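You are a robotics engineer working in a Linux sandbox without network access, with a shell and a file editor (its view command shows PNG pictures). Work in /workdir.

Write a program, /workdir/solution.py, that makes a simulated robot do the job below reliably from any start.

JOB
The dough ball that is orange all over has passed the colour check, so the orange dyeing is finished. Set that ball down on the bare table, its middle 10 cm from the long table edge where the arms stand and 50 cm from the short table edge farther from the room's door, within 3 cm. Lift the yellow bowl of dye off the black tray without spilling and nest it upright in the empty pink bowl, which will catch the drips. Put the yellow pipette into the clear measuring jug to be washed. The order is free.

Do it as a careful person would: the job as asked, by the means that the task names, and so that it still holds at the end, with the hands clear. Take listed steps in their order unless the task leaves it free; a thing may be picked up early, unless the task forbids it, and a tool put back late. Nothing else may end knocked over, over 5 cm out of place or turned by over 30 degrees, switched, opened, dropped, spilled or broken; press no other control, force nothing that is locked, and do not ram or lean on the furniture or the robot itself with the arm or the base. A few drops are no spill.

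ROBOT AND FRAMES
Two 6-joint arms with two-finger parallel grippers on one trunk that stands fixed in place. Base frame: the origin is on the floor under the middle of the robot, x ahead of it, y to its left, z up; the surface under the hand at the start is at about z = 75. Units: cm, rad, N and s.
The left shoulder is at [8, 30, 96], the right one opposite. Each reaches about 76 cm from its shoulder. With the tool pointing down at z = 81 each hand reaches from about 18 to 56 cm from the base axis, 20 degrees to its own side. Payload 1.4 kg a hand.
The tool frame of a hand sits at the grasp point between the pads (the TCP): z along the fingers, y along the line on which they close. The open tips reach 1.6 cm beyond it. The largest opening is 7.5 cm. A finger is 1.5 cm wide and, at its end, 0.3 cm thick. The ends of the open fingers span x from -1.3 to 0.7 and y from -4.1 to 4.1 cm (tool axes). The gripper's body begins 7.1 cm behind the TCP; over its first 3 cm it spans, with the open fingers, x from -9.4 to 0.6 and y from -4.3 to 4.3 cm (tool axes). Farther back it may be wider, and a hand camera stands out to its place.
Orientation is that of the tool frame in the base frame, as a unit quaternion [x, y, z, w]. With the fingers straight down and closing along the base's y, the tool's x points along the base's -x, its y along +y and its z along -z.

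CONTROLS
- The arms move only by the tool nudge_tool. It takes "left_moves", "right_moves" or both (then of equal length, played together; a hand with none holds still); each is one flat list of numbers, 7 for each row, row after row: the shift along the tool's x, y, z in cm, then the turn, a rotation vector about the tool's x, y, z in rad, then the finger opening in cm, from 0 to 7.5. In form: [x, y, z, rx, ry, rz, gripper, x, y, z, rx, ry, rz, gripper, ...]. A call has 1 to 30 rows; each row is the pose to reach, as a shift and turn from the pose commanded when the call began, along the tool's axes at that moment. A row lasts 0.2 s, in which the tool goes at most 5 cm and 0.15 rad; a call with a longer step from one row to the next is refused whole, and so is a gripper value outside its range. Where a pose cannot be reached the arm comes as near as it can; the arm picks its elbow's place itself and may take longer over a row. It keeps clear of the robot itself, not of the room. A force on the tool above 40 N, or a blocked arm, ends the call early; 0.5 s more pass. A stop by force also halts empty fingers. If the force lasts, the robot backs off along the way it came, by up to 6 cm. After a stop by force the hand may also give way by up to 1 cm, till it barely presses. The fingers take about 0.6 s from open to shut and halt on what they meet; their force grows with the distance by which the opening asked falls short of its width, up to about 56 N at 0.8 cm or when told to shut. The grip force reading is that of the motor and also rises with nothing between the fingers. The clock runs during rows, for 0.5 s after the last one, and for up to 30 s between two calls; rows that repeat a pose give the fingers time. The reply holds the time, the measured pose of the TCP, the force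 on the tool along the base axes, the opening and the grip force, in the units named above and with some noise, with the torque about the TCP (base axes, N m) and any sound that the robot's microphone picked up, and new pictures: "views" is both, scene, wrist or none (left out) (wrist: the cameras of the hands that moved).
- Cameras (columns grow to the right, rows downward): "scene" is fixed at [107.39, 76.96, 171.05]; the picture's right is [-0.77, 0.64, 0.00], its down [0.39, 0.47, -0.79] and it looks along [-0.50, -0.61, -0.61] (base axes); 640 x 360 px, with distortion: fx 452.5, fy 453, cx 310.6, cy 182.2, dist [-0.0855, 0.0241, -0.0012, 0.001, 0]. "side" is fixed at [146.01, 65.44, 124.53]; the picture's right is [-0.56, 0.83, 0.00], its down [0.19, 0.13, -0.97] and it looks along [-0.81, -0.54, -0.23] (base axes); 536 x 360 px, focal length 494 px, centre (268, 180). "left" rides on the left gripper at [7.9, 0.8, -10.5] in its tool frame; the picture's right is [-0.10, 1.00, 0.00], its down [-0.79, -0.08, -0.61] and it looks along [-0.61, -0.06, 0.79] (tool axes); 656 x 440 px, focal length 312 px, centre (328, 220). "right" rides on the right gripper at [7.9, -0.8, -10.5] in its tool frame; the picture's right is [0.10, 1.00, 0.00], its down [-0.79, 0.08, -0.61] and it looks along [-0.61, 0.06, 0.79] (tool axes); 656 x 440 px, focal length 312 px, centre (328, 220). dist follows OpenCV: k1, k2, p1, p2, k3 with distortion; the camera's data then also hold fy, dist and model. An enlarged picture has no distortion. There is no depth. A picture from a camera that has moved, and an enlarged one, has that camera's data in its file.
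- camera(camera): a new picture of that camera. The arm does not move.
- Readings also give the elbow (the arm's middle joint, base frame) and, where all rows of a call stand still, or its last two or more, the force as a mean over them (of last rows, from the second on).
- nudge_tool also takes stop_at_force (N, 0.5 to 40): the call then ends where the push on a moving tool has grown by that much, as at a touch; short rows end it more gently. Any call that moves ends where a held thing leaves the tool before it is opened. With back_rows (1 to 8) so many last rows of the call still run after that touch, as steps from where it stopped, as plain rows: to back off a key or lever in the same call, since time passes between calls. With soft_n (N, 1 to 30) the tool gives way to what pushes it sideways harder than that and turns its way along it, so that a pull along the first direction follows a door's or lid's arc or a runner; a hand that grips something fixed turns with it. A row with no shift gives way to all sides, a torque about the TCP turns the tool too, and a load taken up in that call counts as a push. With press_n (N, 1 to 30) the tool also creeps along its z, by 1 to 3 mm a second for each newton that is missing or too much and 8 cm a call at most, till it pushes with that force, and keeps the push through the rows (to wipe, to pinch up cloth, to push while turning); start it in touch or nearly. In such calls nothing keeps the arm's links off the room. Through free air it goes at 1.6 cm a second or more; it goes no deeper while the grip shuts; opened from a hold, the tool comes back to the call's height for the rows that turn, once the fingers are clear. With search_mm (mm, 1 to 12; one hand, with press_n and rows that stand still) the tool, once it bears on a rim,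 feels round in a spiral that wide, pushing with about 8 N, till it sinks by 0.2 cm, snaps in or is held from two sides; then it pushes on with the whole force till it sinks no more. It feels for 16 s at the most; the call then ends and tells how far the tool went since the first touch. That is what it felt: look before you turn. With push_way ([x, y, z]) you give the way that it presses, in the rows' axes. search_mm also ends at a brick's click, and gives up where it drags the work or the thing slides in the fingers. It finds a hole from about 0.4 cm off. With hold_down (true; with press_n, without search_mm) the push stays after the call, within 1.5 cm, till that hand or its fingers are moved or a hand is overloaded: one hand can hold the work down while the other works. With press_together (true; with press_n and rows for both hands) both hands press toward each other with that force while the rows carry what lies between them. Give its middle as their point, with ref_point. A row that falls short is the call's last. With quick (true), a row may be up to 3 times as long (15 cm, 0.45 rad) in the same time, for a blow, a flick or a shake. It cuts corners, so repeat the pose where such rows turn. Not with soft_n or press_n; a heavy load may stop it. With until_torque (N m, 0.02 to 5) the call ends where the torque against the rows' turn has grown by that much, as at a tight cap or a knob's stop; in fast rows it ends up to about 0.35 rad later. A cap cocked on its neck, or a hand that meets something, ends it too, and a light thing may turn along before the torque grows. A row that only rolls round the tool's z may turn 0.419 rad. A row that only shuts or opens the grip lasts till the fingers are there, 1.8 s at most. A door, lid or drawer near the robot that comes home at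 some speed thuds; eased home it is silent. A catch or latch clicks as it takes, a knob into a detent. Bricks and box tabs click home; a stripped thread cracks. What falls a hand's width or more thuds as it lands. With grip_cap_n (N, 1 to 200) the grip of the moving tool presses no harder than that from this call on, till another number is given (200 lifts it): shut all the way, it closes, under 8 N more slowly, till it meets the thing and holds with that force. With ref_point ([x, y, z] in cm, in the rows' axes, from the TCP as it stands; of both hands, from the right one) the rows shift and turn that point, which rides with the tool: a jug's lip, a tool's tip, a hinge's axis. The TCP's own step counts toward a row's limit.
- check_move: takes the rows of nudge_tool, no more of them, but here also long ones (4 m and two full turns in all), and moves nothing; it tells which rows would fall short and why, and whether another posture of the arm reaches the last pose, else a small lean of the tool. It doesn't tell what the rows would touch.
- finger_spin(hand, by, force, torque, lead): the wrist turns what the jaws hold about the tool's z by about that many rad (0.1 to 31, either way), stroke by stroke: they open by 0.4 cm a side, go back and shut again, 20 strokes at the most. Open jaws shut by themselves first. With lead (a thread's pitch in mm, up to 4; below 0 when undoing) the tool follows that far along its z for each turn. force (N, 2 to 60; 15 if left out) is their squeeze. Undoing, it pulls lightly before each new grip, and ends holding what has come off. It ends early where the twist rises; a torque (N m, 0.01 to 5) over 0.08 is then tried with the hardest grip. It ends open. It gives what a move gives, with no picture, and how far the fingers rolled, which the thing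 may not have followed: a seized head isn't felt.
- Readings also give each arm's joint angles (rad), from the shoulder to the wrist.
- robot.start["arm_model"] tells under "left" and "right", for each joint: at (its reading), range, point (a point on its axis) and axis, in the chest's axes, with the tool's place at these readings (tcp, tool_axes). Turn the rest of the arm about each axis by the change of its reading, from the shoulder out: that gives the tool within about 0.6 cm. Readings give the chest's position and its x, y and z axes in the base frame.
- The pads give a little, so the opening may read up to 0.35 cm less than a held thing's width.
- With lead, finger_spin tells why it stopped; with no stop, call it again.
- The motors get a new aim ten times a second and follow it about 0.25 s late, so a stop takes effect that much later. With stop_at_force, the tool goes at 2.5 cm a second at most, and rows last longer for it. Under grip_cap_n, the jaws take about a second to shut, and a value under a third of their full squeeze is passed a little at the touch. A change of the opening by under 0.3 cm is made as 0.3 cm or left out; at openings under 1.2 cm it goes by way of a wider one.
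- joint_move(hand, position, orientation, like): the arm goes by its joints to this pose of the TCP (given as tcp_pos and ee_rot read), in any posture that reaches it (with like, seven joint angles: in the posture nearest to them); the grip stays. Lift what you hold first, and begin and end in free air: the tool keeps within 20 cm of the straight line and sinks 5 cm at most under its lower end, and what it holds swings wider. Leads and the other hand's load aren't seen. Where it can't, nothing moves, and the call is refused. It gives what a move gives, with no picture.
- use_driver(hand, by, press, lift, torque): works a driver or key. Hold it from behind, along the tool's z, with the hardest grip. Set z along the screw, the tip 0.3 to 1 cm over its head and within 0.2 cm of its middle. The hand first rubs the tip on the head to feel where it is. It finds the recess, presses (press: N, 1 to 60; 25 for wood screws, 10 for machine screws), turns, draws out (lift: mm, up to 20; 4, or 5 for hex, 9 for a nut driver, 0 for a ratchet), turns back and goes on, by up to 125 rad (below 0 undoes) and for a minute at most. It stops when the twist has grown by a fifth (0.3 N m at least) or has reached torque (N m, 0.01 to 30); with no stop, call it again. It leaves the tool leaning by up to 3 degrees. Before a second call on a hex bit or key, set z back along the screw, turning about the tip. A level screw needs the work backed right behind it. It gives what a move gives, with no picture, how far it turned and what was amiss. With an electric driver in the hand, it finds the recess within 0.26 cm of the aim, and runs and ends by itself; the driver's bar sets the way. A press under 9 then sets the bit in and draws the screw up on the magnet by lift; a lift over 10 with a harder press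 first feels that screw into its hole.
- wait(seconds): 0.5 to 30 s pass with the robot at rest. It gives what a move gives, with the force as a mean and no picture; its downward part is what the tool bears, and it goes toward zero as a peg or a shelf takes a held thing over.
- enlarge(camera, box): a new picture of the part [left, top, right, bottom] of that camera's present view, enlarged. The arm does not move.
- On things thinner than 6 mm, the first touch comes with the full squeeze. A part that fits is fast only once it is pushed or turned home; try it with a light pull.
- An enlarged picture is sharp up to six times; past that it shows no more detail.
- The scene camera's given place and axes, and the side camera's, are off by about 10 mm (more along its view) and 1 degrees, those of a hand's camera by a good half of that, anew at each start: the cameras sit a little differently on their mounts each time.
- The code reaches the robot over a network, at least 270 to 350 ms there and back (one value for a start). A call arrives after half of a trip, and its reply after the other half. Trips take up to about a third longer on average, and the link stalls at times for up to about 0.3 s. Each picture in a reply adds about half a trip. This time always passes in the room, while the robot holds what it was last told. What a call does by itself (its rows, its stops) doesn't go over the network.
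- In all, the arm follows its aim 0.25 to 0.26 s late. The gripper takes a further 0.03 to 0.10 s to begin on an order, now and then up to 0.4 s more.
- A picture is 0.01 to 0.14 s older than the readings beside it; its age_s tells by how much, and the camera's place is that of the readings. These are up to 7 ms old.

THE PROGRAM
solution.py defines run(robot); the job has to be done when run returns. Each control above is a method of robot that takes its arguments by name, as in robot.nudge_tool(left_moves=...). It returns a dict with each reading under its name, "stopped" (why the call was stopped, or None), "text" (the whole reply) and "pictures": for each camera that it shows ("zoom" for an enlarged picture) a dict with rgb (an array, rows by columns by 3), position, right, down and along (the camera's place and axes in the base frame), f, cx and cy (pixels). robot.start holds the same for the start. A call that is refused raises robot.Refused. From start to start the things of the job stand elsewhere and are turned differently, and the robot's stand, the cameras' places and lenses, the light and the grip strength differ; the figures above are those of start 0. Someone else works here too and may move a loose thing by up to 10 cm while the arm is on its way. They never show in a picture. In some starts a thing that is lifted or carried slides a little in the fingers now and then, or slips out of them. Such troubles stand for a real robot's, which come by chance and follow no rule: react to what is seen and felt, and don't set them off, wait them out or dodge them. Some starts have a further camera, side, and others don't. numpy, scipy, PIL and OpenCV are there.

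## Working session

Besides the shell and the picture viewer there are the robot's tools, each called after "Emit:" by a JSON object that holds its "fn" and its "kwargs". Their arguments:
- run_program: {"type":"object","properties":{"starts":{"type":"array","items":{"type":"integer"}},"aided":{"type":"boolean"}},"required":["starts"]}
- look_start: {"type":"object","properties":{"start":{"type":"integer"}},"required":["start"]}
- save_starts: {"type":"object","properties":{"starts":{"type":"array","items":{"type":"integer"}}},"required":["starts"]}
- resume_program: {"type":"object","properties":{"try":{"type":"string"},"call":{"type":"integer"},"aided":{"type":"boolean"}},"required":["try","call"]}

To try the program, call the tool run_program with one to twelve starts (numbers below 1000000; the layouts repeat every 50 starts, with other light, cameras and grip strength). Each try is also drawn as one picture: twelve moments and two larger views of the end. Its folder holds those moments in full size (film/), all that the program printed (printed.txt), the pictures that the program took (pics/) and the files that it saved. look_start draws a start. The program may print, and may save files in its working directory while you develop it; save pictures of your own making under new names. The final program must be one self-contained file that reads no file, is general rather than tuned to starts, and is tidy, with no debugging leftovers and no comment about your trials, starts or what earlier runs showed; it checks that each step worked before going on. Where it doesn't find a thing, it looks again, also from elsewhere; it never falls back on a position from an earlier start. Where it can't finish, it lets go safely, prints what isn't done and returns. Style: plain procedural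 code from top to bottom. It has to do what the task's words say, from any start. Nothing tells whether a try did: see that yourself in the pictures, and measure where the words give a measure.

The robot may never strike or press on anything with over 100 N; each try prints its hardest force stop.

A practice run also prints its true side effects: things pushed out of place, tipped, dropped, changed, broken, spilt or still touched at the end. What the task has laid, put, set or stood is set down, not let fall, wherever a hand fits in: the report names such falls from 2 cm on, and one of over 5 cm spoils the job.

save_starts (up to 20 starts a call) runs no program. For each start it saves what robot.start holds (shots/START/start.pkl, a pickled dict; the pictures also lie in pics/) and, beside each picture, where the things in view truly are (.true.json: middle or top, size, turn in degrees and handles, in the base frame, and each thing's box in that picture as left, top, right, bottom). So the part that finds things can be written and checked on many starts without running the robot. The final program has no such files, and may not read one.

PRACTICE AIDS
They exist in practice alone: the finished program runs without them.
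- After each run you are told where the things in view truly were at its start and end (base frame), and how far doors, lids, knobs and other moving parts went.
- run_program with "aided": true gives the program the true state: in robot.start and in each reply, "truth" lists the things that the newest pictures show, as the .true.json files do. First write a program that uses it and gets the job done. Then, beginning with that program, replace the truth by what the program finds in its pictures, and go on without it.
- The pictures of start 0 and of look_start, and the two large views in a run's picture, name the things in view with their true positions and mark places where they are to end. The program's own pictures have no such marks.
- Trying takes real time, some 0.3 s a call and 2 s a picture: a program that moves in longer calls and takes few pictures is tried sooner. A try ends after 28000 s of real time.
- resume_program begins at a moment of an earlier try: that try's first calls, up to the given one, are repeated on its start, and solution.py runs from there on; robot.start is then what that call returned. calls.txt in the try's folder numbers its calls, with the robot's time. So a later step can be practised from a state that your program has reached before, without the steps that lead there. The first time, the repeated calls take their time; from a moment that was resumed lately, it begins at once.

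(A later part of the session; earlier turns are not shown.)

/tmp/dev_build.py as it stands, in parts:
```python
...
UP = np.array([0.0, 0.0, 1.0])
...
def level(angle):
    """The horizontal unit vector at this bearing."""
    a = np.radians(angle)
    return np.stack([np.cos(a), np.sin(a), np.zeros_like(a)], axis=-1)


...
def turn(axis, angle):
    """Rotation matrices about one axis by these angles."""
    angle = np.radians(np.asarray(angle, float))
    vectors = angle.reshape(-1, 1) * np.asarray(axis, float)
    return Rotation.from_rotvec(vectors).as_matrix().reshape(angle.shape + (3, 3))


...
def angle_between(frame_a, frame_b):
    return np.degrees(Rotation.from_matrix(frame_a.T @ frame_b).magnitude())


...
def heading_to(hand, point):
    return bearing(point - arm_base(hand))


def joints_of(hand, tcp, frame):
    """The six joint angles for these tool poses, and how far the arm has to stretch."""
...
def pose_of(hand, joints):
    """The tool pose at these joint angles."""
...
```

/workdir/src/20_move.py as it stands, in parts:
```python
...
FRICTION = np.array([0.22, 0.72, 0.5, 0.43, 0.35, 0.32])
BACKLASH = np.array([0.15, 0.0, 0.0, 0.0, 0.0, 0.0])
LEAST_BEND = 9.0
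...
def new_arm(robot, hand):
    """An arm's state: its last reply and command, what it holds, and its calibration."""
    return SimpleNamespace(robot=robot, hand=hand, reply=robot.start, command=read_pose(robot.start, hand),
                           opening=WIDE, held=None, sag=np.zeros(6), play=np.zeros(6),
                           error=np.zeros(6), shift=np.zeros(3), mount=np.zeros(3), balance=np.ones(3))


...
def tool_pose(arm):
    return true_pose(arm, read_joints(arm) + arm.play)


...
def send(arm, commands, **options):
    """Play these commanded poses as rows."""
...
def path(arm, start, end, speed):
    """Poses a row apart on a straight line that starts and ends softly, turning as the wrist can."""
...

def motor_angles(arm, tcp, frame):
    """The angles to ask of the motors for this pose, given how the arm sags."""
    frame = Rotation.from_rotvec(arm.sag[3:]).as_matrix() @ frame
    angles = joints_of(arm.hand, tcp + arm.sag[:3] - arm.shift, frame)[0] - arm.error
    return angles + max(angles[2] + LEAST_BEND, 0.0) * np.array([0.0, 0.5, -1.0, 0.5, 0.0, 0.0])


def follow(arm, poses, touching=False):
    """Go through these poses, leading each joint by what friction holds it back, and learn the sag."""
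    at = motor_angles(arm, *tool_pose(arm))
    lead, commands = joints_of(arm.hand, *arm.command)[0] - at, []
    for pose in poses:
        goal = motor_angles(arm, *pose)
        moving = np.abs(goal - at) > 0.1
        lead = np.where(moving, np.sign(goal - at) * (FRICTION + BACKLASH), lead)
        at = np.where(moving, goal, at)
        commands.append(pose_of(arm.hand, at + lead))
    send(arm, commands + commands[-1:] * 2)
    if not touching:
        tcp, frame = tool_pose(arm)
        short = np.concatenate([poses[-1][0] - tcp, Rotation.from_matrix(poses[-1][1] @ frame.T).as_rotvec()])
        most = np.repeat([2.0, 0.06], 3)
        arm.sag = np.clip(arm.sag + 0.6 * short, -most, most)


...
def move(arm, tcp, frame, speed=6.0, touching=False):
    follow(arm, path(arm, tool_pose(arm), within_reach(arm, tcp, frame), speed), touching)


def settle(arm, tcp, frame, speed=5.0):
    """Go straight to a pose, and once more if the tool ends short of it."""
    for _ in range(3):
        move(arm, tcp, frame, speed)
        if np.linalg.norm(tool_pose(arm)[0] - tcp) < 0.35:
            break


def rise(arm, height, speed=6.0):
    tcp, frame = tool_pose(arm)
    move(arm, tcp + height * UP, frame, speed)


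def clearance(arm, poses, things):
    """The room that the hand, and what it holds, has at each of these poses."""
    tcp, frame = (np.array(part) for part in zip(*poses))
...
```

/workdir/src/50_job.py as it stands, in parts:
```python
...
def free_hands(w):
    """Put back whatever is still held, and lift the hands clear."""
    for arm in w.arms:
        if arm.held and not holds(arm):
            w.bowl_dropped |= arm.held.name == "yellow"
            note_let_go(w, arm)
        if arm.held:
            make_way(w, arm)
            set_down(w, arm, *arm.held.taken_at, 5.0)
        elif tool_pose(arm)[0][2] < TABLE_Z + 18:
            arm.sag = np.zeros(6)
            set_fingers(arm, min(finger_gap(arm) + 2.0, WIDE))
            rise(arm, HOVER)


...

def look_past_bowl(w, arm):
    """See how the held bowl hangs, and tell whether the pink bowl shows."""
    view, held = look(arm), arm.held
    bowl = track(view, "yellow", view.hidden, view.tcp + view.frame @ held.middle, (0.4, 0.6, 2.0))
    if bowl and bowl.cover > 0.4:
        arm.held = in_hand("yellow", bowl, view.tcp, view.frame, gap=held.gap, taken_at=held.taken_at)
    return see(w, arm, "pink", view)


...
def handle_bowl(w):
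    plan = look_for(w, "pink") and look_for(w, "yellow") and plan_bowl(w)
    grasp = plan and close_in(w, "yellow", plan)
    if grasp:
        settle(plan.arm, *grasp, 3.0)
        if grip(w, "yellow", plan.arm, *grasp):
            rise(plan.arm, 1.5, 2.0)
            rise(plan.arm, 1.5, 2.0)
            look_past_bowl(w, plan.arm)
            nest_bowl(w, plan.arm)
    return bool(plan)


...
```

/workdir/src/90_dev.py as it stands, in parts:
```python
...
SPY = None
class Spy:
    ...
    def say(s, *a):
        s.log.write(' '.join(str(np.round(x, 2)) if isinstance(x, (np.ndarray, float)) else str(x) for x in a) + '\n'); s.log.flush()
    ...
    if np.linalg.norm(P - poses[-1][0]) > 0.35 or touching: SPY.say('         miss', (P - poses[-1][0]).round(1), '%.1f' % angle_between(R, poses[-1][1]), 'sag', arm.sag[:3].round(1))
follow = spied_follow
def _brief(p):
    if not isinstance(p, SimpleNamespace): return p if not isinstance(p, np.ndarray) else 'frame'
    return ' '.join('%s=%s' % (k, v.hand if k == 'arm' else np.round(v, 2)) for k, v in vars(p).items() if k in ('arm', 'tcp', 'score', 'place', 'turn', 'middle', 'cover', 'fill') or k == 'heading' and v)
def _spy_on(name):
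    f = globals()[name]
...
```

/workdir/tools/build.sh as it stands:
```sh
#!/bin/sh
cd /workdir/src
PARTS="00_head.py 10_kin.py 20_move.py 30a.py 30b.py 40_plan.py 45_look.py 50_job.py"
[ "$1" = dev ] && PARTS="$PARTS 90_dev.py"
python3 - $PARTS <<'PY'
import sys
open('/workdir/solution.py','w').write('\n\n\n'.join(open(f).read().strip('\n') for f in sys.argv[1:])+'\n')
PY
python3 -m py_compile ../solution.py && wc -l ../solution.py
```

```bash
cd /workdir && python3 - <<'EOF'
p='src/20_move.py'; s=open(p).read()
a=s.index('def settle'); b=s.index('def rise')
s=s[:a]+'''def settle(arm, tcp, frame, speed=5.0):
    """Go straight to a pose, then nudge each joint by what it is still off."""
    if np.linalg.norm(tool_pose(arm)[0] - tcp) > 1.0:
        move(arm, tcp, frame, speed)
    for _ in range(3):
        if np.linalg.norm(tool_pose(arm)[0] - tcp) < 0.3:
            break
        off = motor_angles(arm, tcp, frame, np.zeros(6)) - motor_angles(arm, *tool_pose(arm), np.zeros(6))
        off = np.where(np.abs(off) > 0.1, off.clip(-1.5, 1.5), 0.0)
        before, arm.way = arm.way, np.where(off, np.sign(off), arm.way)
        command = joints_of(arm.hand, *arm.command)[0] + off + 0.7 * (arm.way - before) * (FRICTION + BACKLASH)
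        send(arm, path(arm, arm.command, pose_of(arm.hand, command), 3.0))


'''+s[b:]
a=s.index('def motor_angles'); b=s.index('    send(arm, commands + commands[-1:] * 2)')
s=s[:a]+'''def motor_angles(arm, tcp, frame, sag):
    """The angles to ask of the motors for this pose, if the tool sags by this shift and turn."""
    frame = Rotation.from_rotvec(sag[3:]).as_matrix() @ frame
    angles = joints_of(arm.hand, tcp + sag[:3] - arm.shift, frame)[0] - arm.error
    return angles + max(angles[2] + LEAST_BEND, 0.0) * np.array([0.0, 0.5, -1.0, 0.5, 0.0, 0.0])


def follow(arm, poses, touching=False):
    """Go through these poses, leading each joint by what friction holds it back, and learn the sag."""
    at = motor_angles(arm, *tool_pose(arm), arm.sag)
    lead, commands = joints_of(arm.hand, *arm.command)[0] - at, []
    for pose in poses:
        goal = motor_angles(arm, *pose, arm.sag)
        moving = np.abs(goal - at) > 0.1
        arm.way = np.where(moving, np.sign(goal - at), arm.way)
        at, lead = np.where(moving, goal, at), np.where(moving, arm.way * (FRICTION + BACKLASH), lead)
        commands.append(pose_of(arm.hand, at + lead))
'''+s[b:]
s=s.replace("sag=np.zeros(6), play=np.zeros(6),","sag=np.zeros(6), play=np.zeros(6), way=np.zeros(6),")
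s=s.replace('''    arm.sag = np.zeros(6)
    send(arm, [read_pose''','''    arm.sag, arm.way = np.zeros(6), np.zeros(6)
    send(arm, [read_pose''')
open(p,'w').write(s)
p='src/50_job.py'; s=open(p).read()
s=s.replace('''            rise(plan.arm, 1.5, 2.0)
            rise(plan.arm, 1.5, 2.0)
            look_past_bowl''','''            lift_bowl(plan.arm)
            look_past_bowl''')
s=s.replace('''def look_past_bowl(''','''def lift_bowl(arm):
    """Take up the full bowl's weight, which bends the arm down and in, and lift it straight up."""
    tcp, frame = tool_pose(arm)
    outward = level(heading_to(arm.hand, tcp))
    arm.sag += np.concatenate([0.7 * outward + 1.2 * UP, np.radians(2.2) * np.cross(outward, UP)])
    move(arm, tcp + 2.0 * UP, frame, 2.0)


def look_past_bowl(''')
open(p,'w').write(s)
p='src/90_dev.py'; s=open(p).read()
s=s.replace('''follow = spied_follow
''','''follow = spied_follow
_settle = settle
def settle(arm, tcp, frame, *a):
    _settle(arm, tcp, frame, *a); P, R = tool_pose(arm); SPY.say('         settled', (P - tcp).round(2), '%.1f' % angle_between(R, frame), 'at', P)
''').replace("'spied_follow'))]","'spied_follow'))]")
open(p,'w').write(s)
EOF
tools/build.sh dev
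cat > tools/summ.py <<'EOF'
import sys,re,glob,numpy as np
np.set_printoptions(precision=1,suppress=True,linewidth=200)
def vec(s): return np.array([float(x) for x in s.split()])
NM={'all-orange dough ball':'ball','yellow pipette':'pipette','measuring jug':'jug'}
for d in sorted(glob.glob('/workdir/runs/%s_*'%sys.argv[1])):
    T={};T0={};errs={};out=[];sett=[];tilt=0;calls=0;fmax=0
    for l in open(d+'/log.txt'):
        m=re.match(r'\s+TRUE (.*?) \[(.*?)\] (\S+) ?(\S*)',l)
        if m:
            n=NM.get(m[1],m[1]); T[n]=vec(m[2]); T0.setdefault(n,T[n])
            if n=='jug': T[n]=T[n]-1.5*np.array([np.cos(np.radians(float(m[3]))),np.sin(np.radians(float(m[3]))),0])
            if n=='yellow' and m[4]: tilt=max(tilt,float(m[4]))
        m=re.match(r'\s+(SEEN|MOVED) (\w+) middle=\[(.*?)\]',l)
        if m and m[2] in T: errs.setdefault(m[2],[]).append(np.linalg.norm((vec(m[3])-T[m[2]])[:2]))
        if m and m[1]=='MOVED': out.append('MOVED '+m[2])
        m=re.match(r'\s+SURVEY (\S+) \[(.*?)\]',l)
        if m and 'ball' in T0: out.append('target%s'%(vec(m[2])-T0['ball']-[-13,-42,0])[:2])
        m=re.match(r'\s+settled \[(.*?)\]',l)
        if m: sett.append(np.linalg.norm(vec(m[1])))
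        m=re.match(r'\s+SEE (\w+) False',l)
        if m and not last.endswith('handle_bowl>look_past_bowl\n'): out.append('no-'+m[1])
        m=re.match(r'\s+PLAN_(\w+) (.*)',l)
        if m and m[1] in('BALL','BOWL','RELAYING','WASHING') : out.append(m[1][:4].lower()+':'+(m[2][4]+(re.search(r'score=(\S+)',m[2])[1] if 'score' in m[2] else '') if m[2].startswith('arm') else '-'))
        if m and m[1] in('NESTING','INSERTION') and m[2].strip()=='None': out.append('NO-'+m[1])
        if 'IN_JUG False' in l: out.append('not-in-jug')
        if 'stopped' in l: out.append('STOP(%s)'%l.split()[3].replace('handle_',''))
        if 'out of reach' in l: out.append('REACH')
        if 'grip>back_off>set_f' in l: out.append('MISSED')
        if re.match(r'\d',l): last=l
    print(d.split('/')[-1],' '.join(out),'| err',' '.join('%s%.1f'%(k[:3],max(v)) for k,v in errs.items()),'| settle %.2f'%max(sett+[0]),'tilt',tilt,'pink moved',(T['pink']-T0['pink'])[:2] if T else '','yz',T['yellow'][2] if T else '')
EOF
python3 tools/summ.py 009
```

```text
1490 ../solution.py
009_start0 target[ 0.4 -0.4] wash:- rela:l5.16 wash:r ball:l0.18 bowl:l1.73 | err jug0.6 yel0.6 pin0.3 bal0.3 pip0.7 | settle 0.00 tilt 3.0 pink moved [-0.3  0.2] yz 79.5
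009_start11 target[ 0.1 -0.4] wash:r ball:l-0.75 ball:r1.67 bowl:l1.92 STOP(bowl>nest_bowl>travel) MOVED ball MOVED ball bowl:l1.82 MOVED ball STOP(bowl>nest_bowl>travel) MOVED ball bowl:l1.96 MOVED ball MOVED ball | err jug0.7 yel0.7 pin0.2 bal56.4 pip0.7 | settle 0.00 tilt 5.0 pink moved [ 0.3 -0.4] yz 79.5
```

Emit:
{"fn": "run_program", "kwargs": {"starts": [1,3,4,7,8,10,12,13], "aided": true}}

```text
start 1: the program ran to its end; ended at 405 s after 137 calls; force stops 0; side effects: none; picture: runs/011_start1/film.png
truly, at the start (base frame, cm): all-orange dough ball middle [63.0, 25.0, 77.7], turned 90.0 degrees; craft table middle [102.0, 25.0, 37.5], turned 90.0 degrees; plastic bowl middle [66.0, 14.0, 78.0], turned 90.0 degrees; plastic bowl middle [45.4, 37.8, 77.7], turned -102.0 degrees; yellow pipette middle [41.3, 0.4, 75.5], turned -89.0 degrees; measuring jug middle [65.5, -15.0, 82.2], turned 0.0 degrees; scrap of dried leaf middle [50.8, 23.2, 75.2], turned 90.0 degrees; dark dried chickpea middle [51.3, 14.8, 75.3], turned 90.0 degrees; dark dried chickpea middle [50.1, 12.9, 75.4], turned 90.0 degrees; steel mixing bowl middle [57.0, -49.0, 80.2], turned 90.0 degrees; yellow pipette bulb middle [41.7, -5.0, 75.7], slid to -0.0 (shut 0.0, open 0.6); orange-dotted dough ball middle [70.5, 27.0, 77.4], turned 90.0 degrees; orange-flecked dough ball middle [72.5, 18.2, 77.4], turned 90.0 degrees; dark dried chickpea middle [59.4, 0.9, 75.4], turned 90.0 degrees; split dough ball middle [77.1, 33.1, 77.4], turned 90.0 degrees; kitchen scale middle [77.0, -29.5, 75.9], turned 94.0 degrees
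truly, at the end (base frame, cm): all-orange dough ball middle [51.0, -16.8, 77.4], turned 60.0 degrees; craft table middle [102.0, 25.0, 37.5], turned 90.0 degrees; plastic bowl middle [45.1, 37.6, 79.5], turned 90.0 degrees; plastic bowl middle [45.1, 37.6, 77.7], turned -104.0 degrees; yellow pipette middle [66.0, -13.9, 82.2], turned -160.0 degrees; measuring jug middle [65.5, -15.0, 82.2], turned 0.0 degrees; steel mixing bowl middle [57.0, -49.0, 80.2], turned 90.0 degrees; scrap of dried leaf middle [50.8, 23.2, 75.2], turned 90.0 degrees; lid middle [47.5, 72.0, 86.1], turned 98.0 degrees; dark dried chickpea middle [50.1, 12.9, 75.4], turned 90.0 degrees; dye bottle middle [47.5, 72.0, 80.8], turned 98.0 degrees
truly, parts that move: yellow pipette bulb slides from 0 (shut) to 6 (open) mm: -0 at the start, -0 to -0 on the way, -0 at the end; kitchen scale tare button slides from 0 (shut) to 2 (open) mm: -0 at the start, -0 to -0 on the way, -0 at the end
All three steps are done.

start 3: the program ran to its end; ended at 352 s after 115 calls; force stops 0; side effects: none; picture: runs/011_start3/film.png
truly, at the start (base frame, cm): all-orange dough ball middle [63.0, 20.0, 77.7], turned 90.0 degrees; craft table middle [102.0, 20.0, 37.5], turned 90.0 degrees; plastic bowl middle [66.0, 9.0, 78.0], turned 90.0 degrees; plastic bowl middle [46.1, 34.8, 77.7], turned 89.0 degrees; yellow pipette middle [42.1, -6.1, 75.5], turned 84.0 degrees; measuring jug middle [65.5, -20.0, 82.2], turned 0.0 degrees; scrap of dried leaf middle [50.8, 18.2, 75.2], turned 90.0 degrees; dark dried chickpea middle [51.3, 9.8, 75.3], turned 90.0 degrees; dark dried chickpea middle [50.1, 7.9, 75.4], turned 90.0 degrees; steel mixing bowl middle [57.0, -54.0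, 80.2], turned 90.0 degrees; yellow pipette bulb middle [42.3, -0.7, 75.7], slid to -0.0 (shut 0.0, open 0.6); orange-dotted dough ball middle [70.5, 22.0, 77.4], turned 90.0 degrees; dark dried chickpea middle [59.4, -4.1, 75.4], turned 90.0 degrees; lid middle [47.5, 67.0, 86.1], turned 98.0 degrees; orange-flecked dough ball middle [72.5, 13.2, 77.4], turned 90.0 degrees; dye bottle middle [47.5, 67.0, 80.8], turned 98.0 degrees
truly, at the end (base frame, cm): all-orange dough ball middle [51.1, -22.4, 77.4], turned 63.0 degrees; craft table middle [102.0, 20.0, 37.5], turned 90.0 degrees; plastic bowl middle [45.2, 34.5, 79.4], turned 81.0 degrees; plastic bowl middle [45.2, 34.5, 77.7], turned 83.0 degrees; yellow pipette middle [66.2, -19.5, 82.2], turned -167.0 degrees; measuring jug middle [65.5, -20.0, 82.2], turned 0.0 degrees; lid middle [47.5, 67.0, 86.1], turned 98.0 degrees; steel mixing bowl middle [57.0, -54.0, 80.2], turned 90.0 degrees; scrap of dried leaf middle [50.8, 18.2, 75.2], turned 90.0 degrees; dye bottle middle [47.5, 67.0, 80.8], turned 98.0 degrees; lid middle [48.7, 73.8, 86.1], turned 80.0 degrees; dye bottle middle [48.7, 73.8, 80.8], turned 80.0 degrees; dark dried chickpea middle [50.1, 7.9, 75.4], turned 90.0 degrees
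truly, parts that move: yellow pipette bulb slides from 0 (shut) to 6 (open) mm: -0 at the start, -0 to -0 on the way, -0 at the end; kitchen scale tare button slides from 0 (shut) to 2 (open) mm: -0 at the start, -0 to -0 on the way, -0 at the end; red-stained pipette bulb slides from 0 (shut) to 6 (open) mm: -0 at the start, -0 to -0 on the way, -0 at the end
All three steps are done.

start 4: the program ran to its end; ended at 335 s after 114 calls; force stops 0; side effects: none; picture: runs/011_start4/film.png
truly, at the start (base frame, cm): all-orange dough ball middle [63.0, 20.0, 77.7], turned 90.0 degrees; craft table middle [102.0, 20.0, 37.5], turned 90.0 degrees; plastic bowl middle [66.0, 9.0, 78.0], turned 90.0 degrees; plastic bowl middle [46.2, 32.6, 77.7], turned -168.0 degrees; yellow pipette middle [47.2, -11.1, 75.5], turned -65.0 degrees; measuring jug middle [65.5, -20.0, 82.2], turned 0.0 degrees; scrap of dried leaf middle [50.8, 18.2, 75.2], turned 90.0 degrees; yellow pipette bulb middle [49.8, -15.9, 75.7], slid to -0.0 (shut 0.0, open 0.6); dark dried chickpea middle [51.3, 9.8, 75.3], turned 90.0 degrees; dark dried chickpea middle [50.1, 7.9, 75.4], turned 90.0 degrees; steel mixing bowl middle [57.0, -54.0, 80.2], turned 90.0 degrees; orange-dotted dough ball middle [70.5, 22.0, 77.4], turned 90.0 degrees; dark dried chickpea middle [59.4, -4.1, 75.4], turned 90.0 degrees; lid middle [47.5, 67.0, 86.1], turned 98.0 degrees; dye bottle middle [47.5, 67.0, 80.8], turned 98.0 degrees; orange-flecked dough ball middle [72.5, 13.2, 77.4], turned 90.0 degrees
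truly, at the end (base frame, cm): all-orange dough ball middle [50.6, -21.3, 77.4], turned 45.0 degrees; craft table middle [102.0, 20.0, 37.5], turned 90.0 degrees; plastic bowl middle [47.0, 32.7, 79.5], turned 85.0 degrees; plastic bowl middle [47.0, 32.7, 77.7], turned -170.0 degrees; yellow pipette middle [65.8, -19.6, 82.0], turned -170.0 degrees; measuring jug middle [65.5, -20.0, 82.2], turned 0.0 degrees; lid middle [47.5, 67.0, 86.1], turned 98.0 degrees; steel mixing bowl middle [57.0, -54.0, 80.2], turned 90.0 degrees; scrap of dried leaf middle [50.8, 18.2, 75.2], turned 90.0 degrees; dye bottle middle [47.5, 67.0, 80.8], turned 98.0 degrees; lid middle [48.7, 73.8, 86.1], turned 80.0 degrees; dark dried chickpea middle [50.1, 7.9, 75.4], turned 90.0 degrees; dye bottle middle [48.7, 73.8, 80.8], turned 80.0 degrees
truly, parts that move: yellow pipette bulb slides from 0 (shut) to 6 (open) mm: -0 at the start, -0 to -0 on the way, -0 at the end; kitchen scale tare button slides from 0 (shut) to 2 (open) mm: -0 at the start, -0 to -0 on the way, -0 at the end
All three steps are done.

start 7: the program ran to its end; ended at 690 s after 202 calls; force stops 0; side effects: none; picture: runs/011_start7/film.png
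truly, at the start (base frame, cm): all-orange dough ball middle [68.0, 20.0, 77.7], turned 90.0 degrees; craft table middle [107.0, 20.0, 37.5], turned 90.0 degrees; plastic bowl middle [71.0, 9.0, 78.0], turned 90.0 degrees; plastic bowl middle [51.1, 36.1, 77.7], turned 87.0 degrees; yellow pipette middle [53.3, -3.6, 75.5], turned -88.0 degrees; measuring jug middle [70.5, -20.0, 82.2], turned 0.0 degrees; scrap of dried leaf middle [55.8, 18.2, 75.2], turned 90.0 degrees; dark dried chickpea middle [56.3, 9.8, 75.3], turned 90.0 degrees; dark dried chickpea middle [55.1, 7.9, 75.4], turned 90.0 degrees; steel mixing bowl middle [62.0, -54.0, 80.2], turned 90.0 degrees; orange-dotted dough ball middle [75.5, 22.0, 77.4], turned 90.0 degrees; lid middle [52.5, 67.0, 86.1], turned 98.0 degrees; dye bottle middle [52.5, 67.0, 80.8], turned 98.0 degrees; orange-flecked dough ball middle [77.5, 13.2, 77.4], turned 90.0 degrees; split dough ball middle [82.1, 28.1, 77.4], turned 90.0 degrees; kitchen scale middle [82.0, -34.5, 75.9], turned 94.0 degrees
truly, at the end (base frame, cm): all-orange dough ball middle [55.8, -21.4, 77.4], turned 88.0 degrees; craft table middle [107.0, 20.0, 37.5], turned 90.0 degrees; plastic bowl middle [50.4, 35.7, 79.3], turned 80.0 degrees; plastic bowl middle [50.4, 35.7, 77.7], turned 80.0 degrees; yellow pipette middle [53.3, -3.6, 75.5], turned -88.0 degrees; measuring jug middle [70.5, -20.0, 82.2], turned 0.0 degrees; lid middle [52.5, 67.0, 86.1], turned 98.0 degrees; steel mixing bowl middle [62.0, -54.0, 80.2], turned 90.0 degrees; dye bottle middle [52.5, 67.0, 80.8], turned 98.0 degrees; scrap of dried leaf middle [55.8, 18.2, 75.2], turned 90.0 degrees
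truly, parts that move: yellow pipette bulb slides from 0 (shut) to 6 (open) mm: -0 at the start, -0 to -0 on the way, -0 at the end; kitchen scale tare button slides from 0 (shut) to 2 (open) mm: -0 at the start, -0 to -0 on the way, -0 at the end
Not done: the pipette is not in the jug.

start 8: the program ran to its end; ended at 425 s after 146 calls; force stops 0; side effects: none; picture: runs/011_start8/film.png
truly, at the start (base frame, cm): all-orange dough ball middle [63.0, 20.0, 77.7], turned 90.0 degrees; craft table middle [102.0, 20.0, 37.5], turned 90.0 degrees; plastic bowl middle [66.0, 9.0, 78.0], turned 90.0 degrees; plastic bowl middle [47.0, 27.0, 77.7], turned 90.0 degrees; yellow pipette middle [49.5, -4.5, 75.5], turned 61.0 degrees; measuring jug middle [65.5, -20.0, 82.2], turned 0.0 degrees; scrap of dried leaf middle [50.8, 18.2, 75.2], turned 90.0 degrees; dark dried chickpea middle [51.3, 9.8, 75.3], turned 90.0 degrees; dark dried chickpea middle [50.1, 7.9, 75.4], turned 90.0 degrees; steel mixing bowl middle [57.0, -54.0, 80.2], turned 90.0 degrees; orange-dotted dough ball middle [70.5, 22.0, 77.4], turned 90.0 degrees; yellow pipette bulb middle [51.7, 0.4, 75.7], slid to -0.0 (shut 0.0, open 0.6); dark dried chickpea middle [59.4, -4.1, 75.4], turned 90.0 degrees; lid middle [47.5, 67.0, 86.1], turned 98.0 degrees; orange-flecked dough ball middle [72.5, 13.2, 77.4], turned 90.0 degrees; dye bottle middle [47.5, 67.0, 80.8], turned 98.0 degrees
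truly, at the end (base frame, cm): all-orange dough ball middle [50.5, -22.0, 77.4], turned 62.0 degrees; craft table middle [102.0, 20.0, 37.5], turned 90.0 degrees; plastic bowl middle [46.6, 27.3, 79.5], turned 84.0 degrees; plastic bowl middle [46.6, 27.3, 77.7], turned 88.0 degrees; yellow pipette middle [66.2, -19.4, 82.2], turned -170.0 degrees; measuring jug middle [65.5, -20.0, 82.2], turned 0.0 degrees; lid middle [47.5, 67.0, 86.1], turned 98.0 degrees; steel mixing bowl middle [57.0, -54.0, 80.2], turned 90.0 degrees; scrap of dried leaf middle [50.8, 18.2, 75.2], turned 90.0 degrees; dye bottle middle [47.5, 67.0, 80.8], turned 98.0 degrees; lid middle [48.7, 73.8, 86.1], turned 80.0 degrees; dark dried chickpea middle [50.1, 7.9, 75.4], turned 90.0 degrees; dye bottle middle [48.7, 73.8, 80.8], turned 80.0 degrees
truly, parts that move: yellow pipette bulb slides from 0 (shut) to 6 (open) mm: -0 at the start, -0 to -0 on the way, -0 at the end; kitchen scale tare button slides from 0 (shut) to 2 (open) mm: -0 at the start, -0 to -0 on the way, -0 at the end; red-stained pipette bulb slides from 0 (shut) to 6 (open) mm: -0 at the start, -0 to -0 on the way, -0 at the end
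All three steps are done.

start 10: the program ran to its end; ended at 397 s after 132 calls; force stops 0; side effects: none; picture: runs/011_start10/film.png
truly, at the start (base frame, cm): all-orange dough ball middle [63.0, 20.0, 77.7], turned 90.0 degrees; craft table middle [102.0, 20.0, 37.5], turned 90.0 degrees; plastic bowl middle [66.0, 9.0, 78.0], turned 90.0 degrees; plastic bowl middle [45.0, 30.3, 77.7], turned -97.0 degrees; yellow pipette middle [45.0, 3.8, 75.5], turned 104.0 degrees; measuring jug middle [65.5, -20.0, 82.2], turned 0.0 degrees; scrap of dried leaf middle [50.8, 18.2, 75.2], turned 90.0 degrees; yellow pipette bulb middle [43.4, 9.0, 75.7], slid to -0.0 (shut 0.0, open 0.6); dark dried chickpea middle [51.3, 9.8, 75.3], turned 90.0 degrees; dark dried chickpea middle [50.1, 7.9, 75.4], turned 90.0 degrees; steel mixing bowl middle [57.0, -54.0, 80.2], turned 90.0 degrees; orange-dotted dough ball middle [70.5, 22.0, 77.4], turned 90.0 degrees; dark dried chickpea middle [59.4, -4.1, 75.4], turned 90.0 degrees; lid middle [47.5, 67.0, 86.1], turned 98.0 degrees; orange-flecked dough ball middle [72.5, 13.2, 77.4], turned 90.0 degrees; dye bottle middle [47.5, 67.0, 80.8], turned 98.0 degrees
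truly, at the end (base frame, cm): all-orange dough ball middle [50.5, -22.4, 77.4], turned 52.0 degrees; craft table middle [102.0, 20.0, 37.5], turned 90.0 degrees; plastic bowl middle [44.7, 30.4, 79.3], turned 92.0 degrees; plastic bowl middle [44.7, 30.4, 77.7], turned -88.0 degrees; yellow pipette middle [65.1, -19.6, 81.7], turned -170.0 degrees; measuring jug middle [65.5, -20.0, 82.2], turned 0.0 degrees; lid middle [47.5, 67.0, 86.1], turned 98.0 degrees; steel mixing bowl middle [57.0, -54.0, 80.2], turned 90.0 degrees; scrap of dried leaf middle [50.8, 18.2, 75.2], turned 90.0 degrees; dye bottle middle [47.5, 67.0, 80.8], turned 98.0 degrees; lid middle [48.7, 73.8, 86.1], turned 80.0 degrees; dye bottle middle [48.7, 73.8, 80.8], turned 80.0 degrees; dark dried chickpea middle [50.1, 7.9, 75.4], turned 90.0 degrees
truly, parts that move: yellow pipette bulb slides from 0 (shut) to 6 (open) mm: -0 at the start, -0 to -0 on the way, -0 at the end; red-stained pipette bulb slides from 0 (shut) to 6 (open) mm: -0 at the start, -0 to -0 on the way, -0 at the end; kitchen scale tare button slides from 0 (shut) to 2 (open) mm: -0 at the start, -0 to -0 on the way, -0 at the end
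All three steps are done.

start 12: the program ran to its end; ended at 392 s after 133 calls; force stops 0; side effects: none; picture: runs/011_start12/film.png
truly, at the start (base frame, cm): all-orange dough ball middle [63.0, 25.0, 77.7], turned 90.0 degrees; craft table middle [102.0, 25.0, 37.5], turned 90.0 degrees; plastic bowl middle [66.0, 14.0, 78.0], turned 90.0 degrees; plastic bowl middle [45.4, 37.2, 77.7], turned 14.0 degrees; yellow pipette middle [46.8, 4.9, 75.5], turned 141.0 degrees; measuring jug middle [65.5, -15.0, 82.2], turned 0.0 degrees; scrap of dried leaf middle [50.8, 23.2, 75.2], turned 90.0 degrees; dark dried chickpea middle [50.1, 12.9, 75.4], turned 90.0 degrees; yellow pipette bulb middle [42.3, 7.9, 75.7], slid to -0.0 (shut 0.0, open 0.6); steel mixing bowl middle [57.0, -49.0, 80.2], turned 90.0 degrees; orange-dotted dough ball middle [70.5, 27.0, 77.4], turned 90.0 degrees; orange-flecked dough ball middle [72.5, 18.2, 77.4], turned 90.0 degrees; dark dried chickpea middle [59.4, 0.9, 75.4], turned 90.0 degrees; kitchen scale middle [77.0, -29.5, 75.9], turned 94.0 degrees; split dough ball middle [77.1, 33.1, 77.4], turned 90.0 degrees; blue-patched dough ball middle [77.2, 19.9, 77.5], turned 90.0 degrees
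truly, at the end (base frame, cm): all-orange dough ball middle [50.6, -16.4, 77.4], turned 75.0 degrees; craft table middle [102.0, 25.0, 37.5], turned 90.0 degrees; plastic bowl middle [45.1, 37.1, 79.3], turned 93.0 degrees; plastic bowl middle [45.1, 37.1, 77.7], turned 13.0 degrees; yellow pipette middle [65.9, -13.9, 82.1], turned -163.0 degrees; measuring jug middle [65.5, -15.0, 82.2], turned 0.0 degrees; steel mixing bowl middle [57.0, -49.0, 80.2], turned 90.0 degrees; scrap of dried leaf middle [50.8, 23.2, 75.2], turned 90.0 degrees; lid middle [47.5, 72.0, 86.1], turned 98.0 degrees; dark dried chickpea middle [50.1, 12.9, 75.4], turned 90.0 degrees; dye bottle middle [47.5, 72.0, 80.8], turned 98.0 degrees
truly, parts that move: yellow pipette bulb slides from 0 (shut) to 6 (open) mm: -0 at the start, -0 to -0 on the way, -0 at the end; kitchen scale tare button slides from 0 (shut) to 2 (open) mm: -0 at the start, -0 to -0 on the way, -0 at the end
All three steps are done.

start 13: the program ran to its end; ended at 436 s after 154 calls; force stops 0; side effects: none; picture: runs/011_start13/film.png
truly, at the start (base frame, cm): all-orange dough ball middle [63.0, 20.0, 77.7], turned 90.0 degrees; craft table middle [102.0, 20.0, 37.5], turned 90.0 degrees; plastic bowl middle [66.0, 9.0, 78.0], turned 90.0 degrees; plastic bowl middle [45.5, 27.2, 77.7], turned -106.0 degrees; yellow pipette middle [44.0, 9.9, 75.5], turned -46.0 degrees; measuring jug middle [65.5, -20.0, 82.2], turned 0.0 degrees; scrap of dried leaf middle [50.8, 18.2, 75.2], turned 90.0 degrees; dark dried chickpea middle [51.3, 9.8, 75.3], turned 90.0 degrees; dark dried chickpea middle [50.1, 7.9, 75.4], turned 90.0 degrees; yellow pipette bulb middle [48.0, 6.3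, 75.7], slid to -0.0 (shut 0.0, open 0.6); steel mixing bowl middle [57.0, -54.0, 80.2], turned 90.0 degrees; orange-dotted dough ball middle [70.5, 22.0, 77.4], turned 90.0 degrees; dark dried chickpea middle [59.4, -4.1, 75.4], turned 90.0 degrees; lid middle [47.5, 67.0, 86.1], turned 98.0 degrees; orange-flecked dough ball middle [72.5, 13.2, 77.4], turned 90.0 degrees; split dough ball middle [77.1, 28.1, 77.4], turned 90.0 degrees
truly, at the end (base frame, cm): all-orange dough ball middle [50.4, -21.7, 77.4], turned 44.0 degrees; craft table middle [102.0, 20.0, 37.5], turned 90.0 degrees; plastic bowl middle [44.9, 27.2, 79.6], turned 81.0 degrees; plastic bowl middle [44.9, 27.2, 77.7], turned -106.0 degrees; yellow pipette middle [66.5, -20.0, 82.3], turned -175.0 degrees; measuring jug middle [65.5, -20.0, 82.2], turned 0.0 degrees; lid middle [47.5, 67.0, 86.1], turned 98.0 degrees; steel mixing bowl middle [57.0, -54.0, 80.2], turned 90.0 degrees; scrap of dried leaf middle [50.8, 18.2, 75.2], turned 90.0 degrees; dye bottle middle [47.5, 67.0, 80.8], turned 98.0 degrees; lid middle [48.7, 73.8, 86.1], turned 80.0 degrees; dark dried chickpea middle [50.1, 7.9, 75.4], turned 90.0 degrees; dye bottle middle [48.7, 73.8, 80.8], turned 80.0 degrees
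truly, parts that move: yellow pipette bulb slides from 0 (shut) to 6 (open) mm: -0 at the start, -0 to -0 on the way, -0 at the end; kitchen scale tare button slides from 0 (shut) to 2 (open) mm: -0 at the start, -0 to -0 on the way, -0 at the end
All three steps are done.
```

```bash
cd /workdir && python3 tools/summ.py 011 && grep -v "park>\|face>" runs/011_start7/log.txt | cut -c1-170 | sed 's/handle_//' | sed -n '/SURVEY/,/BALL_DONE/p' | head -50
```

```text
011_start1 target[0.4 0. ] wash:- rela:r5.32 wash:r ball:l0.75 bowl:l1.73 | err jug0.6 yel0.5 pin0.3 bal0.3 pip0.7 | settle 0.38 tilt 2.0 pink moved [-0.2 -0.2] yz 79.6
011_start10 target[ 0.3 -0.2] wash:r ball:l-1.51 ball:r1.7 bowl:l1.61 | err jug0.2 yel0.6 pin0.3 bal0.4 pip0.8 | settle 0.29 tilt 3.0 pink moved [-0.3  0.1] yz 79.3
011_start12 target[0.4 0.4] wash:- rela:l5.42 wash:r ball:l0.76 bowl:l1.73 | err jug0.3 yel0.7 pin0.3 bal0.5 pip0.5 | settle 0.29 tilt 2.0 pink moved [-0.3 -0.1] yz 79.3
011_start13 target[ 0.4 -0. ] wash:- rela:l5.01 wash:r ball:l0.11 no-ball ball:l0.19 no-ball ball:l0.13 bowl:l1.73 | err jug0.9 yel0.7 pin0.3 bal0.5 pip0.7 | settle 0.30 tilt 2.0 pink moved [-0.6  0. ] yz 79.6
011_start3 target[ 0.4 -0. ] wash:r ball:l-0.05 bowl:l1.61 | err jug0.3 yel0.5 pin0.4 bal0.4 pip0.7 | settle 0.50 tilt 2.0 pink moved [-0.7 -0.4] yz 79.4
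011_start4 target[0.4 0.2] wash:r ball:l0.31 bowl:l1.73 | err jug1.3 yel0.9 pin0.6 bal0.4 pip0.2 | settle 0.28 tilt 2.0 pink moved [0.8 0.1] yz 79.6
011_start7 target[0.4 0.5] wash:- rela:l3.93 no-pipette wash:- rela:l3.92 no-pipette wash:- rela:l3.91 no-pipette wash:- rela:l3.93 no-pipette wash:- rela:l3.91 no-pipette wash:- rela:l3.92 no-pipette ball:l-1.5 ball:r1.58 bowl:l1.48 wash:- rela:l3.88 no-pipette wash:- rela:l3.9 no-pipette wash:- rela:l3.93 no-pipette wash:- rela:l3.94 no-pipette wash:- rela:l3.9 no-pipette wash:- rela:l3.91 no-pipette | err jug0.1 yel0.7 pin0.5 bal0.3 pip0.3 | settle 0.23 tilt 2.0 pink moved [-0.7 -0.4] yz 79.3
011_start8 target[0.1 0.1] wash:- rela:r5.39 wash:r ball:l-1.28 ball:r1.7 bowl:l1.6 | err jug0.9 yel0.5 pin0.3 bal0.4 pip0.6 | settle 0.25 tilt 3.0 pink moved [-0.3  0.2] yz 79.5
   SURVEY 21s [ 55.4  -21.45  75.  ] [ 0.1 -0.   0.3 -0.9 -0.5  2.2] [-0.2 -0.6 -0.4 -4.5  0.3 -4.5]
   SEEN jug middle=[ 69.  -19.9  75. ] score=0.71
   SEEN yellow middle=[70.76  8.84 75.06] cover=0.78 fill=0.89 score=0.69
   SEEN pink middle=[51.29 36.49 74.75] cover=0.89 fill=0.96 score=0.86
   SEEN ball middle=[67.97 19.67 77.54] cover=0.89 fill=0.88 score=0.78
   SEEN pipette middle=[53.47 -3.76 75.5 ] heading=-87.38 score=0.97
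   PIPETTE_DONE False
26 None camera right pipette>look_for>see
   SEEN pipette middle=[53.46 -3.36 75.5 ] heading=-88.5 score=0.92
   PLAN_WASHING None
   PLAN_RELAYING arm=left tcp=[53.43 -2.23 76.63] score=3.93 place=[ 53.4 -10.   75.5] turn=38.5
28 89.0 l pipette>take_pipette>close_in>travel 30 [50.1  3.2 87.4] D44.4 t40 r40 F [-11   5   0] gap 7.5 0.0  
29 92.0 l pipette>take_pipette>close_in>travel 11 [53.3 -2.3 85.6] D48.7 t45 r51 F [-2  2  0] gap 7.5 0.1  
30 None camera left pipette>take_pipette>close_in>see
   SEE pipette False
31 96.0 l pipette>take_pipette>close_in>rise>move 10 [53.3 -2.4 90.6] D50.1 t45 r51 F [-4  1  0] gap 7.5 0.1  
   PIPETTE_DONE False
35 None camera right pipette>look_for>see
   SEEN pipette middle=[53.48 -3.37 75.5 ] heading=-88.37 score=0.92
   PLAN_WASHING None
   PLAN_RELAYING arm=left tcp=[53.45 -2.24 76.63] score=3.92 place=[ 53.4 -10.   75.5] turn=38.37
37 124.4 l pipette>take_pipette>close_in>travel 30 [49.6  4.2 87.6] D43.6 t39 r38 F [2 0 0] gap 7.5 0.1  
38 127.6 l pipette>take_pipette>close_in>travel 12 [53.2 -2.2 85.5] D48.6 t45 r51 F [-7  3 -1] gap 7.5 0.1  
39 None camera left pipette>take_pipette>close_in>see
   SEE pipette False
40 131.5 l pipette>take_pipette>close_in>rise>move 10 [53.1 -2.3 90.4] D49.9 t45 r50 F [-7  3 -1] gap 7.5 0.1  
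   PIPETTE_DONE False
44 None camera right pipette>look_for>see
   SEEN pipette middle=[53.48 -3.38 75.5 ] heading=-88.53 score=0.93
   PLAN_WASHING None
   PLAN_RELAYING arm=left tcp=[53.45 -2.25 76.63] score=3.91 place=[ 53.4 -10.   75.5] turn=38.53
46 159.9 l pipette>take_pipette>close_in>travel 30 [49.5  4.1 87.5] D43.7 t39 r38 F [-10   3  -1] gap 7.5 0.1  
47 163.2 l pipette>take_pipette>close_in>travel 12 [53.2 -2.4 85.4] D48.8 t45 r51 F [-8  2  2] gap 7.5 0.0  
48 None camera left pipette>take_pipette>close_in>see
   SEE pipette False
49 167.1 l pipette>take_pipette>close_in>rise>move 10 [53.2 -2.4 90.4] D50.2 t45 r51 F [-8  3 -1] gap 7.5 0.0  
   PIPETTE_DONE False
53 None camera right pipette>look_for>see
   SEEN pipette middle=[53.49 -3.35 75.5 ] heading=-88.47 score=0.93
   PLAN_WASHING None
   PLAN_RELAYING arm=left tcp=[53.46 -2.22 76.63] score=3.93 place=[ 53.4 -10.   75.5] turn=38.47
55 195.4 l pipette>take_pipette>close_in>travel 30 [49.6  4.1 87.6] D43.8 t39 r38 F [-8  3  0] gap 7.5 0.0  
56 198.7 l pipette>take_pipette>close_in>travel 12 [53.3 -2.2 85.5] D48.7 t45 r51 F [-4  2  0] gap 7.5 0.1  
57 None camera left pipette>take_pipette>close_in>see
   SEE pipette False
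58 202.6 l pipette>take_pipette>close_in>rise>move 10 [53.2 -2.3 90.3] D50.0 t45 r51 F [ 0  1 -1] gap 7.5 0.1  
   PIPETTE_DONE False
         miss [0.  0.  0.4] 0.6 sag [ 0.1  0.  -0.1]
62 None camera right pipette>look_for>see
   SEEN pipette middle=[53.49 -3.37 75.5 ] heading=-88.48 score=0.92
```

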